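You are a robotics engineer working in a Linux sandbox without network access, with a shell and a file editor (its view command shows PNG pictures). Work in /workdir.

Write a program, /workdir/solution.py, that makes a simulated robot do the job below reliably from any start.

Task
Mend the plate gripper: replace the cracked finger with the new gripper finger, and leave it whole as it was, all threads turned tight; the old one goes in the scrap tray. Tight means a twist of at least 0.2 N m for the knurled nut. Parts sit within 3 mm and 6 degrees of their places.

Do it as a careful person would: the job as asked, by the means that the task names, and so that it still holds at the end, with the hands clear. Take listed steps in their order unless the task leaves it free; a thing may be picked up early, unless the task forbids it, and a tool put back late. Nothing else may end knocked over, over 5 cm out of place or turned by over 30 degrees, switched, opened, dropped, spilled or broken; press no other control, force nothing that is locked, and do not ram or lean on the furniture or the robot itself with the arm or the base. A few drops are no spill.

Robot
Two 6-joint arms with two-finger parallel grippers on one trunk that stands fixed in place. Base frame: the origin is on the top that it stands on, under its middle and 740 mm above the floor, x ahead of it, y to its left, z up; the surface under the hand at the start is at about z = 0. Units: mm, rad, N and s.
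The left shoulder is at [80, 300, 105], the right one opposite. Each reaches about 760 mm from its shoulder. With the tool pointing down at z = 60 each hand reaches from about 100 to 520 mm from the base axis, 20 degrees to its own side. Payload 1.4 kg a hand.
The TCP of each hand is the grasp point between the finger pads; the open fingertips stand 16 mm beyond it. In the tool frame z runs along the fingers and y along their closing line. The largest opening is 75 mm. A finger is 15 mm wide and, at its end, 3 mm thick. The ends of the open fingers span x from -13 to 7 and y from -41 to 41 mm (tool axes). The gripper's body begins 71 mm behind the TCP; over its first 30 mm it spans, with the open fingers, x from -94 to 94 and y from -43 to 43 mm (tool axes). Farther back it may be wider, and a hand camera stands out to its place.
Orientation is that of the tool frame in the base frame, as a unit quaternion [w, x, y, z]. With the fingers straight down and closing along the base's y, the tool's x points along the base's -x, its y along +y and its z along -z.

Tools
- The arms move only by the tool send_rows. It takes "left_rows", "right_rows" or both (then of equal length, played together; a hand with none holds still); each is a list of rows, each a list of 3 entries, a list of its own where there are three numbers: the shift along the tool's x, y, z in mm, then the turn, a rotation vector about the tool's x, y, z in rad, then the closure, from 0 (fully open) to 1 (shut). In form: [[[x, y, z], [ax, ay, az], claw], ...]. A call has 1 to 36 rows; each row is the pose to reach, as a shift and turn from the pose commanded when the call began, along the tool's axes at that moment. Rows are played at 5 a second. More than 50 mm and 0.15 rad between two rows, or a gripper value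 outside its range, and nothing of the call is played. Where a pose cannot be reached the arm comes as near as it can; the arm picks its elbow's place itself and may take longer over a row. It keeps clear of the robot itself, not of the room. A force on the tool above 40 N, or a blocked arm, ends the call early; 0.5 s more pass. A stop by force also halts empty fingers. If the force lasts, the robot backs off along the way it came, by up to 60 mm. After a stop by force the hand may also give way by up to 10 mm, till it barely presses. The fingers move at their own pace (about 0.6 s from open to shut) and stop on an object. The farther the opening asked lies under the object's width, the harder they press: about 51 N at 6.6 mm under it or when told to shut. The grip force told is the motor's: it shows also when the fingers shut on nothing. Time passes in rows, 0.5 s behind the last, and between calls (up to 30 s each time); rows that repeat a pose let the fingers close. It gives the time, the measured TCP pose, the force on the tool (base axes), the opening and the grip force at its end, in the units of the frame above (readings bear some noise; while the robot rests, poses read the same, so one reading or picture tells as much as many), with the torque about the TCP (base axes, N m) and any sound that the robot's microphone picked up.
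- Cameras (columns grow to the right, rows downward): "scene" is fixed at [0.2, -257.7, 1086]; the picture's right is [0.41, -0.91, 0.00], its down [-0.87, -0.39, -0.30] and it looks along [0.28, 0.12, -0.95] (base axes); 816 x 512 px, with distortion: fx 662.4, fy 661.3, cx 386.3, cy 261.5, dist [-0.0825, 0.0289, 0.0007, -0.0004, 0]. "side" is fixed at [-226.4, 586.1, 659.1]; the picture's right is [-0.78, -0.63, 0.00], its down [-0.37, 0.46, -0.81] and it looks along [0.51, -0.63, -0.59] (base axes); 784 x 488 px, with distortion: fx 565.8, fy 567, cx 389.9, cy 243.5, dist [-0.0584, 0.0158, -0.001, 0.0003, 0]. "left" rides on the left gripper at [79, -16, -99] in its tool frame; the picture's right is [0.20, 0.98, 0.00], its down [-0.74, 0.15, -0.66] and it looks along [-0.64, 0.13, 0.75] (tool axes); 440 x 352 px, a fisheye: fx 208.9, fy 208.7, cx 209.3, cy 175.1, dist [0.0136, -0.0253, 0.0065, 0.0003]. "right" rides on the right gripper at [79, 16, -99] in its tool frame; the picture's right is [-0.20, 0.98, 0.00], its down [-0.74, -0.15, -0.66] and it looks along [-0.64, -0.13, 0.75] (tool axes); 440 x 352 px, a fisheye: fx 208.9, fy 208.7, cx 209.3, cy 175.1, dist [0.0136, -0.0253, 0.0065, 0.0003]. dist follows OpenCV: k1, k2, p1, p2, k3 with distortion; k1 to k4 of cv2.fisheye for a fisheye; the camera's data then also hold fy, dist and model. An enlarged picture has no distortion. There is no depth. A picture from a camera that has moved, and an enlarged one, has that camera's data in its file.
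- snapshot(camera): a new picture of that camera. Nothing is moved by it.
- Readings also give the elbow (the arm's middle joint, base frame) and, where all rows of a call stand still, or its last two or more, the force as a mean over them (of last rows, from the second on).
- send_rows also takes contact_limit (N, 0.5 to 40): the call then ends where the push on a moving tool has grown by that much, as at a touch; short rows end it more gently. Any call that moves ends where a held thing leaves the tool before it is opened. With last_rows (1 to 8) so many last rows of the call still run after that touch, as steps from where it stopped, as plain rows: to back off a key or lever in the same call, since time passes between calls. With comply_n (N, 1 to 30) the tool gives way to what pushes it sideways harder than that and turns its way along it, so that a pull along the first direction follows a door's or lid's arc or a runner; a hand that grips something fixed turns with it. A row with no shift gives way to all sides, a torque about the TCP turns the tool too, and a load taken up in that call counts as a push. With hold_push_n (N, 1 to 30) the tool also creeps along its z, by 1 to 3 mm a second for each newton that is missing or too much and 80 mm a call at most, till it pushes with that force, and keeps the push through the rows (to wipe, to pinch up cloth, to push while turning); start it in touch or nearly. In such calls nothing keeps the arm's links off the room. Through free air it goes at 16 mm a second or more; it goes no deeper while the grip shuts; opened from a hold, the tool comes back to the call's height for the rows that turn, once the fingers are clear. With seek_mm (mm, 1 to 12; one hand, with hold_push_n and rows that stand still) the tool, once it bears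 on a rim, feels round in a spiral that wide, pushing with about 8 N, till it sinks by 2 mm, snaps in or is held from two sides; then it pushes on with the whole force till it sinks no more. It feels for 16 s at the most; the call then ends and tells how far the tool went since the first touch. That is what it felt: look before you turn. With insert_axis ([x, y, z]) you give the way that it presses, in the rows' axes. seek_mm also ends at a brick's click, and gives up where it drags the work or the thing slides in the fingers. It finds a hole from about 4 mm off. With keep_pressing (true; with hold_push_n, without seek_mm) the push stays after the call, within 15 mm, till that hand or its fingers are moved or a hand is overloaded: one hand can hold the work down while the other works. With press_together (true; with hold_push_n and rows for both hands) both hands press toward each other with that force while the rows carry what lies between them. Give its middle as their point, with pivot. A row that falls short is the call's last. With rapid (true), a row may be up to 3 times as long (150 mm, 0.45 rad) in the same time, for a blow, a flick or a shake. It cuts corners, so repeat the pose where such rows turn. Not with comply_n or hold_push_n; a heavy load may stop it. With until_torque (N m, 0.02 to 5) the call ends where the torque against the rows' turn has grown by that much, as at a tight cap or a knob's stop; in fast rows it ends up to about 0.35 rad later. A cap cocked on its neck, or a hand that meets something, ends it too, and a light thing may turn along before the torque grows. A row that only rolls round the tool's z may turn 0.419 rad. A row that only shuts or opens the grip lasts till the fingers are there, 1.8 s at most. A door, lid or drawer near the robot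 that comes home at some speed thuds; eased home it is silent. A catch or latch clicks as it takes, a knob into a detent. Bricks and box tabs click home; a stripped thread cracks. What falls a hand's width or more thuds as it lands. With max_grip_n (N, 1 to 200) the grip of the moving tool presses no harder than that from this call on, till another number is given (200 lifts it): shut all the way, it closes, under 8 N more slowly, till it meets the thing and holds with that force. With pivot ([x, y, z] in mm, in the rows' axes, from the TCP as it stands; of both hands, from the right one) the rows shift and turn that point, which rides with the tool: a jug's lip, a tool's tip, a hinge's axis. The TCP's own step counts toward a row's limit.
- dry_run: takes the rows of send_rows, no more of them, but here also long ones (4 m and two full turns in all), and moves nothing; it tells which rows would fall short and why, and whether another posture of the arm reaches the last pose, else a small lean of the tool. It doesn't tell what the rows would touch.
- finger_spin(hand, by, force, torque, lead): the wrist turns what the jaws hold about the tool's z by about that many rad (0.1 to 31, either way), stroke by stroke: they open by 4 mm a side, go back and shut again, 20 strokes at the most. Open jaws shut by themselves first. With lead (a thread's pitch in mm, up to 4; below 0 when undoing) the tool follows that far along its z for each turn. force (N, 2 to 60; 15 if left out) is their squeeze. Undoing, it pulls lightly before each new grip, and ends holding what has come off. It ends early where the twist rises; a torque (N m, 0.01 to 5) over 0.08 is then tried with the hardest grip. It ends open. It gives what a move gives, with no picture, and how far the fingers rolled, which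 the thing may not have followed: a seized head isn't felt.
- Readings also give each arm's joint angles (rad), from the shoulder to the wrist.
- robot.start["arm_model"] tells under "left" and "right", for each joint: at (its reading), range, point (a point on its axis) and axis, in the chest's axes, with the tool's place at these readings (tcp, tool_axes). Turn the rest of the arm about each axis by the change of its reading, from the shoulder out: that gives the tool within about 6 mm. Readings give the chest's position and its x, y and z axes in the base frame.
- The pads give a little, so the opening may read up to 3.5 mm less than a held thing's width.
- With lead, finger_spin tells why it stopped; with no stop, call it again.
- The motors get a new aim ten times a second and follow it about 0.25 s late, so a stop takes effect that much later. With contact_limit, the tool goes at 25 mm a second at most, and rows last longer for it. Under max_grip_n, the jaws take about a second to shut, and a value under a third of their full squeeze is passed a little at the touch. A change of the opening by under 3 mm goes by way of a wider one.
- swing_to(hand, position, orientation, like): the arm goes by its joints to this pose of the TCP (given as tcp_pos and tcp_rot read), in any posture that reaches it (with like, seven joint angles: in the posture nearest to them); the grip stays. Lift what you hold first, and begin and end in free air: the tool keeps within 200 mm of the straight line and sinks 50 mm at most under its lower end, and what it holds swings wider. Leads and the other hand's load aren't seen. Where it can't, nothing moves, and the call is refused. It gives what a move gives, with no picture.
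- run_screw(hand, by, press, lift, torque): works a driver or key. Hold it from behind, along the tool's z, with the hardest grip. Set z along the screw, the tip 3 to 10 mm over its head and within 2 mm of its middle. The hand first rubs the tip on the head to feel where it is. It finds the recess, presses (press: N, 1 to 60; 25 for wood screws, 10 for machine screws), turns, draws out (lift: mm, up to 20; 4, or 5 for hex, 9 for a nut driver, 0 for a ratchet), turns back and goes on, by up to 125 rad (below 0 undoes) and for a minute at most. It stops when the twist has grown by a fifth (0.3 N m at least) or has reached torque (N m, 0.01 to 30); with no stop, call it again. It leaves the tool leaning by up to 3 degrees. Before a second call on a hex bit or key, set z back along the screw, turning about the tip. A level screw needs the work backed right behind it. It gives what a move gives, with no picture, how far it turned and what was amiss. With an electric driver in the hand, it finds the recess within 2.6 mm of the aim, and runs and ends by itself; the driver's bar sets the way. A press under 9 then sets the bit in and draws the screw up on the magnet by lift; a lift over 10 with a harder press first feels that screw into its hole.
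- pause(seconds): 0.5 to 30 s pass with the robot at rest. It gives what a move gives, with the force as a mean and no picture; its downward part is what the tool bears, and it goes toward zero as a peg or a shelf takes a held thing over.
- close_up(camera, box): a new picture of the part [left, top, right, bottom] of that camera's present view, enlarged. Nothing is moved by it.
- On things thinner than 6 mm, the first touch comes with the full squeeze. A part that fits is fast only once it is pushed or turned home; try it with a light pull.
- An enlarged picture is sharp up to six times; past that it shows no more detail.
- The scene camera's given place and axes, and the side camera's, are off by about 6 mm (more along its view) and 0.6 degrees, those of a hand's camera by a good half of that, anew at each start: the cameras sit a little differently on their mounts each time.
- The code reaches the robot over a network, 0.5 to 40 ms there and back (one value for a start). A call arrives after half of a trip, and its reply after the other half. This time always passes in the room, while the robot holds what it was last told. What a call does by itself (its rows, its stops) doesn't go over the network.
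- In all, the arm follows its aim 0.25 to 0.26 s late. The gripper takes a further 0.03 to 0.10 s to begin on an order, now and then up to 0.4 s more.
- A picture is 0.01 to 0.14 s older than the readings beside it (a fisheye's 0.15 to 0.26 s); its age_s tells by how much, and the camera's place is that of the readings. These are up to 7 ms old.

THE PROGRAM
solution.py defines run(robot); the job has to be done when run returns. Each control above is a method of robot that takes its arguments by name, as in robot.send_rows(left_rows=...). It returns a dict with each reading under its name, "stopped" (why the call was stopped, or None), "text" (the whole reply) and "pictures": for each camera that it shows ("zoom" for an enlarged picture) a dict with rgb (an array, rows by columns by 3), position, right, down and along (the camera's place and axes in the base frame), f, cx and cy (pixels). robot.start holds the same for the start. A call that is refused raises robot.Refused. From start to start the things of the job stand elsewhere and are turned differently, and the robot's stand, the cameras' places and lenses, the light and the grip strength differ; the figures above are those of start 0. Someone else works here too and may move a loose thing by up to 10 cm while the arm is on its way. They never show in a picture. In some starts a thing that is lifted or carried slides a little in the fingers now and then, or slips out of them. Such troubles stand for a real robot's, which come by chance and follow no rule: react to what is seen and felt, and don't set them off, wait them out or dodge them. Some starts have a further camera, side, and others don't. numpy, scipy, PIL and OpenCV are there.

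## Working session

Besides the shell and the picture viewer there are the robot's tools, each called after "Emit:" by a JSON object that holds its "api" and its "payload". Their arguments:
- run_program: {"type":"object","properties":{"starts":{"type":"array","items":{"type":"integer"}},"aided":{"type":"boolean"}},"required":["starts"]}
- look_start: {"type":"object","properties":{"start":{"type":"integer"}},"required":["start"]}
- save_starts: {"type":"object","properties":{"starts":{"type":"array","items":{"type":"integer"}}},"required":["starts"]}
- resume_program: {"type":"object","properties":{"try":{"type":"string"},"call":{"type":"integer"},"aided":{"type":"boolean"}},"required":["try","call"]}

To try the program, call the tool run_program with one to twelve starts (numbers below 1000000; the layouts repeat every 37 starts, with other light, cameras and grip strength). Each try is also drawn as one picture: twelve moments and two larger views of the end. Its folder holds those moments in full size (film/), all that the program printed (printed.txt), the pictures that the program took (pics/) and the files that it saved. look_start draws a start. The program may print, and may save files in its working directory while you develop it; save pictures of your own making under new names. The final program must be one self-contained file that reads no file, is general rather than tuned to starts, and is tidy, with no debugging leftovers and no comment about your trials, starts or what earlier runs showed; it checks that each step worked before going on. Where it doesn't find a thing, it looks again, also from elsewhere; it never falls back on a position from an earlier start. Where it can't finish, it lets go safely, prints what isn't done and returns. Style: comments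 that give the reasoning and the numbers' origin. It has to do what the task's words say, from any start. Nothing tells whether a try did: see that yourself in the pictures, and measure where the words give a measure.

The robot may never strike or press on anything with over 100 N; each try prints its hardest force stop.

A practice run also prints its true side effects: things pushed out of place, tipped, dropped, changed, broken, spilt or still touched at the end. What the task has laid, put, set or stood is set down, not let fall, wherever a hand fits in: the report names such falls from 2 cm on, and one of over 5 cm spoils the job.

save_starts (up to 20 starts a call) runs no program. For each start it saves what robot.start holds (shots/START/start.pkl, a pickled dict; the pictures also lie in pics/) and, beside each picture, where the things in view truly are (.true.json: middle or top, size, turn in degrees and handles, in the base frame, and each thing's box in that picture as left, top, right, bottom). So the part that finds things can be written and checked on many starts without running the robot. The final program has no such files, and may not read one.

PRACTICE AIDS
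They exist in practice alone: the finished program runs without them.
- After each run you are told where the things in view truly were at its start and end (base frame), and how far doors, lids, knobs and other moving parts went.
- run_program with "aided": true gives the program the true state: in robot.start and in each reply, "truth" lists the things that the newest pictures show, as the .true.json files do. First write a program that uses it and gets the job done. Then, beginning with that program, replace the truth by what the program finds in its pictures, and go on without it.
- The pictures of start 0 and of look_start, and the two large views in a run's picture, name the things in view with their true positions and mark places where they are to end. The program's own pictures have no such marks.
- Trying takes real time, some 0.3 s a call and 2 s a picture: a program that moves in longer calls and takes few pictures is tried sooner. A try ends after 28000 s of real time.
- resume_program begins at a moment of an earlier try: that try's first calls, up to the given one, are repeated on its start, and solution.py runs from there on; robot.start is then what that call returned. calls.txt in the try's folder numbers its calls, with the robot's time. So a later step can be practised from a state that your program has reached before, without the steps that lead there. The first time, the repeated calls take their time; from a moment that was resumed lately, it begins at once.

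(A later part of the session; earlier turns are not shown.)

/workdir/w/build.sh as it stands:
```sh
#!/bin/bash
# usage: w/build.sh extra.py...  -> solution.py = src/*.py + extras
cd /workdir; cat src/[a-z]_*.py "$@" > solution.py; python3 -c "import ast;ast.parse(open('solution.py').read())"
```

```bash
cd /workdir && cat w/x31.py; cat w/x30.py; grep -h held runs/032_start0/trace.txt | head -40; cat w/ed.py w/sm.py; w/build.sh w/x31.py w/devhook.py
```

```text
def run(robot):
    import re
    job=Job(robot); arm=job.arms[0]; arm.go(flat(*arm.base,0)@downward((250,0,135)),150); arm.anchor()
    back=inv(arm.links(arm.aim)[0]); out=[]
    for bearing in (0.5,):
      for yaw in (0,np.pi/2,-np.pi/2):
        for lean in (0,-0.3,-0.6):
          for z in (16,60,120):
            Ts=[flat(*arm.base,bearing)@pose((r,0,z),turn([0,-lean,0]))@downward((0,0,0),yaw) for r in range(240,50,-10)]
            rows=[[s[:3].tolist(),s[3:].tolist(),0.4] for s in (twist(back@T) for T in Ts)]
            r=robot.dry_run(right_rows=rows)
            mine=[q is not None for q in (arm.joints(T) for T in Ts)]
            k=mine.index(False) if False in mine else len(mine)
            print('yaw %.1f lean %.1f z %d'%(yaw,lean,z),'mine fails at',240-10*k,r['text'][:260].replace('\n',' '))
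    print('done')

def run(robot):
    job=Job(robot); job.survey(); part=job.new
    arm,grip=next(o for o in job.options(part) if job.serves(o[0],part,o[1],part.T))
    home=part.T.copy()
    job.pick(arm,part,grip)
    t0=robot.clock
    try:
        for k in range(16):
            for T in (raised(job.seat(part),50),raised(home,25)):
                job.travel(arm,T@inv(part.T))
            if k%2: job.look(arm,part); print('held',k,robot.clock-t0,twist(inv(part.held)@part.T),arm.opening)
        print('no slip in',robot.clock-t0)
    except Lost: print('slip at',k,robot.clock-t0)
held 1 17.5 [ 4.18  1.01 -1.87  0.01  0.03  0.02] 17.6
held 3 34.900000000000006 [ 5.3   0.96 -2.65  0.02  0.03  0.02] 17.6
held 5 52.5 [ 5.15  1.79 -1.68  0.05  0.02  0.02] 17.5
held 7 70.30000000000001 [ 8.94  1.24 -4.16  0.    0.04  0.02] 17.1
held 9 88.1 [ 9.25  1.38 -6.82  0.01  0.14 -0.  ] 17.1
held 11 105.70000000000002 [ 9.36  1.78 -7.82  0.    0.16 -0.  ] 17.1
held 13 123.20000000000002 [ 5.89  4.36 -0.62  0.01  0.01  0.04] 17.0
held 15 140.8 [ 5.89  4.36 -0.62  0.01  0.01  0.04] 17.0
def sub(p,a,b):
    p='/workdir/src/'+[f for f in __import__('os').listdir('/workdir/src') if f.startswith(p)][0] if '/' not in p else p
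    s=open(p).read(); assert s.count(a)==1,(p,a,s.count(a)); open(p,'w').write(s.replace(a,b))
def between(p,a,b,new):
    """replaces from a up to (not including) b"""
    p='/workdir/src/'+[f for f in __import__('os').listdir('/workdir/src') if f.startswith(p)][0] if '/' not in p else p
    s=open(p).read(); assert s.count(a)==1,(p,a,s.count(a)); i=s.index(a); k=s.index(b,i+1) if b else len(s)
    open(p,'w').write(s[:i]+new+s[k:])
import sys,re,glob
# compact summary of runs
for d in sys.argv[1:]:
    for d in sorted(glob.glob('/workdir/runs/'+d+('*' if 'start' not in d else ''))):
        print('=====',d.split('/')[-1]); out=[]; line=''
        for l in open(d+'/trace.txt' if __import__('os').path.exists(d+'/trace.txt') else d+'/printed.txt'):
            l=l.rstrip().replace('array','').replace('np.','').replace('knurled ','')
            m=re.match(r'\s+fit(\d+) \[\d+\] (\w+) (.*?) ?(\d\.\d\d)/(\d+)',l)
            if m:
                if m[2] in('locate','measure','calibrate_eye') and float(m[4])<{'locate':.55,'measure':.58,'calibrate_eye':.85}[m[2]]: line+=' {%s %s%s %s}'%(m[1],m[2][:3],m[3][:5],m[4])
                continue
            if re.match(r'> (pick|lay|insert)|  widest|    swing',l): continue
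            if l.startswith('> '):
                if line: print(line)
                line=l[2:]; continue
            m=re.match(r"  plan .*?\('(\w+)', '(\w+)'",l)
            if m: line+=' '+m[1][0]+('' if m[2]=='final' else '(relay)'); continue
            m=re.match(r"  (lower|seated) .*?: \((\w+),.*?\(\[(.*?)\]\)",l)
            if m: line+=' %s%s[%s]'%(m[1][:2],'' if m[2].startswith('True') else '!FALSE',' '.join('%.1f'%float(x) for x in m[3].split(',')[:3])); continue
            m=re.match(r"  tighten .*?: (.*)",l)
            if m: line+=' T'+m[1]; continue
            if l.endswith('] tq'): continue
            line+=' | '+re.sub(r"\('send_rows', |stopped in |; the commanded pose.*|the held thing ",'',re.sub(r'\s+',' ',l))[:170]
        print(line)
```

Emit:
{"api": "run_program", "payload": {"starts": [0], "aided": true}}

```text
start 0: the program ran to its end; ended at 7 s after 30 calls; force stops 0; side effects: none; picture: runs/033_start0/film.png
truly, at the start (base frame, mm): gripper finger middle [257.0, 58.0, 42.0], turned 90.0 degrees; finger clamp middle [307.0, 58.0, 52.0], turned -90.0 degrees; gripper finger middle [261.0, -190.0, 23.0], turned -122.0 degrees; finger clamp middle [307.0, -58.0, 52.0], turned -90.0 degrees; knurled nut middle [318.0, 58.0, 65.0], turned -90.0 degrees; knurled nut middle [318.0, -58.0, 65.0], turned -90.0 degrees; cracked finger middle [257.0, -58.0, 42.0], turned -90.0 degrees; scrap top [319.0, 237.0, 4.0], turned -120.0 degrees; scrap tray middle [319.0, 237.0, 15.0], turned -120.0 degrees; leaflet middle [559.0, -326.0, 133.0], turned -80.0 degrees; spares rest middle [262.0, -191.0, 9.0], turned -122.0 degrees
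truly, at the end (base frame, mm): gripper finger middle [257.0, 58.0, 42.0], turned 90.0 degrees; finger clamp middle [307.0, 58.0, 52.0], turned -90.0 degrees; gripper finger middle [261.0, -190.0, 23.0], turned -122.0 degrees; finger clamp middle [307.0, -58.0, 52.0], turned -90.0 degrees; knurled nut middle [318.0, 58.0, 65.0], turned -90.0 degrees; knurled nut middle [318.0, -58.0, 65.0], turned -90.0 degrees; cracked finger middle [257.0, -58.0, 42.0], turned -90.0 degrees; scrap top [319.0, 237.0, 4.0], turned -120.0 degrees; scrap tray middle [319.0, 237.0, 15.0], turned -120.0 degrees; spares rest middle [262.0, -191.0, 9.0], turned -122.0 degrees; leaflet middle [559.0, -326.0, 133.0], turned -80.0 degrees
done
```

```bash
cd /workdir && cut -c1-300 runs/033_start0/trace.txt | sed 's/the arm would meet/MEET/g' ; for s in 35 11 22 18 27; do echo $s; grep -h held runs/032_start$s/trace.txt; done
```

```text
yaw 0.0 lean 0.0 z 16 mine fails at 50 right hand would fall short: row 9, 10, 11, 12, 13, 14, 15, 16, 17, 18, 19 (row 9: MEET the robot's body; short by 5.0 mm and 0.0 rad; no clear posture reaches the last pose from here)
yaw 0.0 lean 0.0 z 60 mine fails at 50 right hand would fall short: row 11, 12, 13, 14, 15, 16, 17, 18, 19 (row 11: MEET the robot's body; short by 7.0 mm and 0.0 rad; no clear posture reaches the last pose from here)
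yaw 0.0 lean 0.0 z 120 mine fails at 60 right hand would fall short: row 17, 18, 19 (row 17: MEET the robot's body; short by 4.0 mm and 0.0 rad; no clear posture reaches the last pose from here)
yaw 0.0 lean -0.3 z 16 mine fails at 50 right hand would fall short: row 13, 14, 15, 16, 17, 18, 19 (row 13: MEET the robot's body; short by 11.0 mm and 0.0 rad; no clear posture reaches the last pose from here)
yaw 0.0 lean -0.3 z 60 mine fails at 50 right hand would fall short: row 15, 16, 17, 18, 19 (row 15: MEET the robot's body; short by 6.0 mm and 0.0 rad; no clear posture reaches the last pose from here)
yaw 0.0 lean -0.3 z 120 mine fails at 240 right hand would fall short: row 1, 17, 18, 19 (row 1: joint 4 at its end (1 is at the shoulder); short by 8.0 mm and 0.035 rad; no clear posture reaches the last pose from here)
yaw 0.0 lean -0.6 z 16 mine fails at 50 right hand would fall short: row 16, 17, 18, 19 (row 16: MEET the robot's body; short by 6.0 mm and 0.0 rad; no clear posture reaches the last pose from here; it does with the tool turned by [-0.454, 0.175, 0.209] rad about the base axes)
yaw 0.0 lean -0.6 z 60 mine fails at 240 right hand would fall short: row 1, 2, 17, 18, 19 (row 1: joint 4 at its end (1 is at the shoulder); short by 23.0 mm and 0.14 rad; no clear posture reaches the last pose from here)
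yaw 0.0 lean -0.6 z 120 mine fails at 240 right hand would fall short: row 1, 2, 3, 4, 5, 6, 7, 8, 9, 10, 11, 12, 13, 14, 15, 16, 17, 18, 19 (row 1: joint 4 at its end (1 is at the shoulder); short by 71.0 mm and 0.454 rad; no clear posture reaches the last pose from here)
yaw 1.6 lean 0.0 z 16 mine fails at 50 right hand would fall short: row 12, 13, 14, 15, 16, 17, 18, 19 (row 12: MEET the robot's body; short by 7.0 mm and 0.0 rad; no clear posture reaches the last pose from here)
yaw 1.6 lean 0.0 z 60 mine fails at 50 right hand would fall short: row 13, 14, 15, 16, 17, 18, 19 (row 13: MEET the robot's body; short by 8.0 mm and 0.0 rad; no clear posture reaches the last pose from here)
yaw 1.6 lean 0.0 z 120 mine fails at 100 right hand would fall short: row 15, 16, 17, 18, 19 (row 15: MEET the robot's body; short by 8.0 mm and 0.0 rad; no clear posture reaches the last pose from here)
yaw 1.6 lean -0.3 z 16 mine fails at 50 right hand would fall short: row 14, 15, 16, 17, 18, 19 (row 14: MEET the robot's body; short by 6.0 mm and 0.0 rad; no clear posture reaches the last pose from here)
yaw 1.6 lean -0.3 z 60 mine fails at 50 right hand would fall short: row 15, 16, 17, 18, 19 (row 15: MEET the robot's body; short by 9.0 mm and 0.0 rad; no clear posture reaches the last pose from here)
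yaw 1.6 lean -0.3 z 120 mine fails at 240 right hand would fall short: row 1, 2, 3, 4, 5, 6, 7, 8, 9, 10, 11, 12, 13, 14, 15, 16, 17, 18, 19 (row 1: joint 4 at its end (1 is at the shoulder); short by 15.0 mm and 0.262 rad; no clear posture reaches the last pose from here)
yaw 1.6 lean -0.6 z 16 mine fails at 50 right hand would fall short: row 16, 17, 18, 19 (row 16: MEET the robot's body; short by 9.0 mm and 0.0 rad; no clear posture reaches the last pose from here)
yaw 1.6 lean -0.6 z 60 mine fails at 240 right hand would fall short: row 1, 2, 3, 4, 16, 17, 18, 19 (row 1: joint 4 at its end (1 is at the shoulder); short by 44.0 mm and 0.646 rad; no clear posture reaches the last pose from here)
yaw 1.6 lean -0.6 z 120 mine fails at 240 right hand would fall short: row 1, 2, 3, 4, 5, 6, 7, 8, 9, 10, 11, 12, 13, 14, 15, 16, 17, 18, 19 (row 1: joint 4 at its end (1 is at the shoulder); short by 78.0 mm and 1.361 rad; no clear posture reaches the last pose from here)
yaw -1.6 lean 0.0 z 16 mine fails at 50 right hand would fall short: row 13, 14, 15, 16, 17, 18, 19 (row 13: MEET the robot's body; short by 11.0 mm and 0.0 rad; no clear posture reaches the last pose from here)
yaw -1.6 lean 0.0 z 60 mine fails at 50 right hand would fall short: row 13, 14, 15, 16, 17, 18, 19 (row 13: MEET the robot's body; short by 9.0 mm and 0.0 rad; no clear posture reaches the last pose from here)
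yaw -1.6 lean 0.0 z 120 mine fails at 100 right hand would fall short: row 15, 16, 17, 18, 19 (row 15: MEET the robot's body; short by 10.0 mm and 0.0 rad; no clear posture reaches the last pose from here)
yaw -1.6 lean -0.3 z 16 mine fails at 50 right hand would fall short: row 15, 16, 17, 18, 19 (row 15: MEET the robot's body; short by 10.0 mm and 0.0 rad; no clear posture reaches the last pose from here)
yaw -1.6 lean -0.3 z 60 mine fails at 50 right hand would fall short: row 15, 16, 17, 18, 19 (row 15: MEET the robot's body; short by 10.0 mm and 0.0 rad; no clear posture reaches the last pose from here)
yaw -1.6 lean -0.3 z 120 mine fails at 240 right hand would fall short: row 1, 2, 3, 4, 5, 6, 7, 8, 9, 10, 11, 12, 13, 14, 15, 16, 17, 18, 19 (row 1: joint 4 at its end (1 is at the shoulder); short by 13.0 mm and 0.122 rad; no clear posture reaches the last pose from here)
yaw -1.6 lean -0.6 z 16 mine fails at 50 right hand would fall short: row 17, 18, 19 (row 17: MEET the robot's body; short by 8.0 mm and 0.0 rad; no clear posture reaches the last pose from here)
yaw -1.6 lean -0.6 z 60 mine fails at 240 right hand would fall short: row 1, 2, 3, 4, 16, 17, 18, 19 (row 1: joint 4 at its end (1 is at the shoulder); short by 29.0 mm and 0.262 rad; no clear posture reaches the last pose from here)
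yaw -1.6 lean -0.6 z 120 mine fails at 240 right hand would fall short: row 1, 2, 3, 4, 5, 6, 7, 8, 9, 10, 11, 12, 13, 14, 15, 16, 17, 18, 19 (row 1: joint 4 at its end (1 is at the shoulder); short by 69.0 mm and 0.681 rad; no clear posture reaches the last pose from here)
done
t 3.2
calls 30 cpu 4
35
held 1 16.89999999999999 [-0.99 -1.06 -1.57 -0.01  0.03 -0.02] 18.5
held 3 33.8 [-0.93 -0.89 -1.41 -0.    0.02 -0.02] 18.5
held 5 50.89999999999999 [-0.87  0.17 -2.76  0.01  0.04  0.  ] 17.8
held 7 67.7 [ 0.23  0.83 -3.36  0.    0.05  0.01] 17.6
held 9 84.49999999999999 [-0.07  0.97 -3.35  0.    0.06  0.02] 17.6
held 11 101.60000000000001 [ 5.85  1.33 -5.23 -0.01  0.05  0.02] 17.4
held 13 118.49999999999999 [ 5.88  1.37 -5.23 -0.    0.05  0.02] 17.4
held 15 135.39999999999998 [ 5.89  1.39 -5.21 -0.01  0.05  0.02] 17.4
11
held 1 17.200000000000003 [ 1.28  0.03  0.53  0.01 -0.01 -0.01] 18.3
held 3 34.30000000000001 [ 1.28  0.08  0.45  0.01 -0.   -0.01] 18.3
held 5 51.599999999999994 [ 1.25  0.11  0.29  0.01  0.   -0.  ] 18.3
held 7 68.6 [ 1.38  0.07  0.19  0.   -0.   -0.  ] 18.3
held 9 85.4 [ 3.37  1.49 -0.56  0.01  0.01  0.02] 17.6
held 11 102.70000000000002 [ 5.39  1.42 -1.37 -0.01  0.01  0.02] 17.5
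held 13 119.9 [ 5.45  1.49 -1.33 -0.01  0.01  0.02] 17.5
held 15 137.1 [ 5.45  1.5  -1.36 -0.01  0.01  0.02] 17.5
22
held 1 16.599999999999994 [-0.19  0.01  0.17  0.02  0.   -0.  ] 17.7
held 3 33.3 [ 1.53  0.62 -0.58  0.01  0.01  0.01] 17.6
held 5 49.80000000000001 [ 1.59  0.76 -0.65  0.01  0.01  0.01] 17.6
held 7 66.5 [ 3.55  1.14 -0.76  0.04 -0.    0.02] 17.6
held 9 83.19999999999999 [ 5.76  0.91 -1.49  0.01 -0.    0.02] 17.2
held 11 99.69999999999999 [ 5.97  1.05 -1.66  0.02 -0.    0.02] 17.2
held 13 116.4 [ 5.91  1.27 -1.56  0.05 -0.    0.02] 17.2
held 15 133.0 [ 5.87  1.26 -1.59  0.05  0.    0.02] 17.2
18
held 1 17.0 [ 0.16 -1.35  1.39  0.01 -0.   -0.03] 18.4
held 3 34.0 [ 0.16 -1.32  1.27  0.01 -0.   -0.03] 18.4
held 5 50.60000000000001 [ 0.17 -1.31  1.14  0.01  0.   -0.03] 18.4
held 7 67.50000000000001 [ 0.22 -1.26  1.03  0.01  0.   -0.03] 18.4
held 9 84.3 [ 0.26 -1.18  0.96  0.01  0.   -0.02] 18.0
held 11 101.3 [ 1.83 -1.99 -0.49 -0.04  0.01 -0.02] 18.0
held 13 118.2 [ 0.28 -1.09  0.87  0.01  0.01 -0.02] 18.0
held 15 135.0 [ 0.23 -0.97  0.79  0.01  0.01 -0.02] 18.0
27
held 1 18.30000000000001 [-0.57 -1.42  0.88  0.   -0.01 -0.03] 18.6
held 3 36.5 [-1.07 -1.31  0.9  -0.01  0.01 -0.03] 18.6
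held 5 54.599999999999994 [-0.88 -1.23  0.76 -0.01  0.   -0.02] 18.1
held 7 72.80000000000001 [-0.7  -1.2   0.32 -0.01  0.02 -0.03] 18.1
held 9 91.1 [-0.41 -1.03  0.34  0.    0.   -0.02] 18.1
held 11 109.1 [-0.4  -0.95  0.29  0.    0.   -0.02] 18.0
held 13 127.30000000000001 [-0.37 -0.84  0.18  0.01  0.01 -0.02] 18.0
held 15 145.5 [-0.33 -0.94 -0.03 -0.    0.01 -0.02] 18.0
```

```bash
cd /workdir && for s in 11 35 22; do echo == $s; ls runs/031_start$s | grep -v '^fit' | tr '\n' ' '; f=runs/031_start$s/trace.txt; [ -f $f ] || f=runs/031_start$s/printed.txt; grep -n -E "plan|left the tool|!!|^> (pick|lay|scrap|put_on|review)" $f | cut -c1-230 | head -24; done; cat w/calls.py
```

```text
== 11
cal.pkl calls.txt film film.png log.pkl pics printed.txt solution.py 31:  plan knurled nut  10.00: ('right', 'final', array([ 260., -100.,    0.]), -171, 'grip', array([-1.1,  1.8, 18.2, -1.4, -2.8, -0. ]))
32:> lay right knurled nut  t=236.4
40:  plan clamp  10.00: ('right', 'final', array([ 351., -100.,    0.]), 0, 'grip', array([-11. ,   0. ,  16.2,   0. ,   3.1,   0. ]))
41:> pick right clamp  t=250.9
46:> lay right clamp  t=270.6
51:> scrap  t=284.1
52:  plan cracked finger  10.00: ('left', 'final', array([319., 212.,   4.]), -1, 'grip', array([-57.5,  -2. ,   8.4,   0. ,   3.1,   0. ]))
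53:> pick left cracked finger  t=284.1
60:   [146] ('send_rows', 323.1, ['heard: thud', 'stopped in row 19 (left hand): the held thing left the tool; the commanded pose is now the measured one'])
61:!! Lost cracked finger in scrap send t 323.8
62:> review cracked finger t=323.8
77:!! Trouble the cracked finger was not found again in review review t 330.4
== 35
cal.pkl calls.txt film film.png log.pkl pics printed.txt solution.py 32:  plan knurled nut  10.00: ('right', 'final', array([ 320., -100.,    0.]), -172, 'grip', array([-1.1,  1.8, 17.6, -1.4, -2.8,  0. ]))
33:> lay right knurled nut  t=236.0
41:  plan clamp  10.00: ('right', 'final', array([ 210., -225.,    0.]), -29, 'grip', array([-11. ,   0. ,  16.2,   0. ,   3.1,   0. ]))
42:> pick right clamp  t=250.9
49:> lay right clamp  t=278.3
52:> scrap  t=292.0
53:  plan cracked finger  10.00: ('left', 'final', array([418., 289.,   4.]), 28, 'grip', array([-57.5,  -2. ,   8.4,   0. ,   3.1,   0. ]))
54:> pick left cracked finger  t=292.0
62:> lay left cracked finger  t=329.9
65:> put_on new finger t=341.0
66:  plan new finger  0.00: ('right', 'final', array([271., -14.,  37.]), 0, 'grip', array([-57.5,  -2. ,   8.4,   0. ,   3.1,   0. ]))
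67:> pick right new finger  t=341.0
73:   [185] ('send_rows', 367.4, ['stopped in row 10 (right hand): the held thing left the tool; the commanded pose is now the measured one'])
74:!! Lost new finger in insert send t 368.2
75:> review new finger t=368.2
89:> put_on new finger t=375.5
90:!! Trouble the new finger lies the wrong way up in put_on put_on t 375.5
== 22
cal.pkl calls.txt film film.png log.pkl pics printed.txt solution.py 31:  plan knurled nut  10.00: ('right', 'final', array([ 260., -320.,    0.]), 165, 'grip', array([-0.1,  0.2, 18.2, -1.8, -2.6,  0. ]))
32:> lay right knurled nut  t=233.2
36:  plan clamp  10.00: ('right', 'final', array([ 186., -329.,    0.]), -58, 'grip', array([-11. ,   0. ,  16.2,   0. ,   3.1,   0. ]))
37:> pick right clamp  t=248.0
42:> lay right clamp  t=271.2
45:> scrap  t=285.2
46:  plan cracked finger  10.00: ('left', 'final', array([295., 156.,   4.]), 14, 'grip', array([-57.5,  -2. ,   8.4,   0. ,   3.1,   0. ]))
47:> pick left cracked finger  t=285.2
52:!! Lost cracked finger in pick send t 318.7
53:> review cracked finger t=318.7
54:   [147] ('send_rows', 319.4, ['stopped in row 1 (left hand): the held thing left the tool; the commanded pose is now the measured one'])
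63:> scrap  t=328.3
64:  plan cracked finger  10.00: ('left', 'final', array([295., 156.,   4.]), 14, 'grip', array([-57.5,  -2. ,   8.4,   0. ,   3.1,   0. ]))
65:> pick left cracked finger  t=328.3
74:> lay left cracked finger  t=365.7
79:> put_on new finger t=377.6
80:  plan new finger  0.00: ('right', 'final', array([ 259., -115.,   37.]), -1, 'grip', array([-57.5,  -2. ,   8.4,   0. ,   3.1,   0. ]))
81:> pick right new finger  t=377.6
106:> put_on clamp t=445.7
107:  plan clamp  0.00: ('right', 'final', array([ 259., -115.,   47.]), -1, 'grip', array([-11. ,   0. ,  16.2,  -0. ,  -2.9,  -0. ]))
108:> pick right clamp  t=445.7
130:> put_on knurled nut t=503.8
131:  plan knurled nut  0.00: ('right', 'final', array([ 259., -115.,   57.]), -1, 'grip', array([ 0. ,  0. , 18.5, -2.2,  2.2,  0. ]))
132:> pick right knurled nut  t=503.8
import pickle,numpy as np,sys
from scipy.spatial.transform import Rotation
np.set_printoptions(precision=1,suppress=True,linewidth=200)
run,side,a,b=sys.argv[1:5]; name=sys.argv[5] if len(sys.argv)>5 else 'knurled nut'
L=pickle.load(open(f'/workdir/runs/{run}/log.pkl','rb'))
for i in range(int(a),int(b)+1):
    n,k,r=L[i]
    if not isinstance(r,dict) or side+'_tcp_pos' not in r: continue
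    p=np.array(r[side+'_tcp_pos']); R=Rotation.from_quat(np.roll(r[side+'_tcp_rot'],-1)).as_matrix()
    ts=[t for t in r.get('truth',[]) if t['name']==name]; t=min(ts,key=lambda t:np.linalg.norm(np.array(t['centre'])-p)) if ts else {}
    print(i,n[:4],len(k.get(side+'_rows',[])),p,'q6 %.2f'%r[side+'_joint angles'][6],'F',np.round(r[side+'_contact_force']),'M %.2f'%(np.array(r[side+'_torque'])@R[:,2]),'w',r[side+'_gripper_width'],'|',t.get('centre'),t.get('yaw'),t.get('tilt') or '',(r.get('stopped') or '')[11:17],(r.get('stopped') or '').split(': ')[-1][4:14])
```

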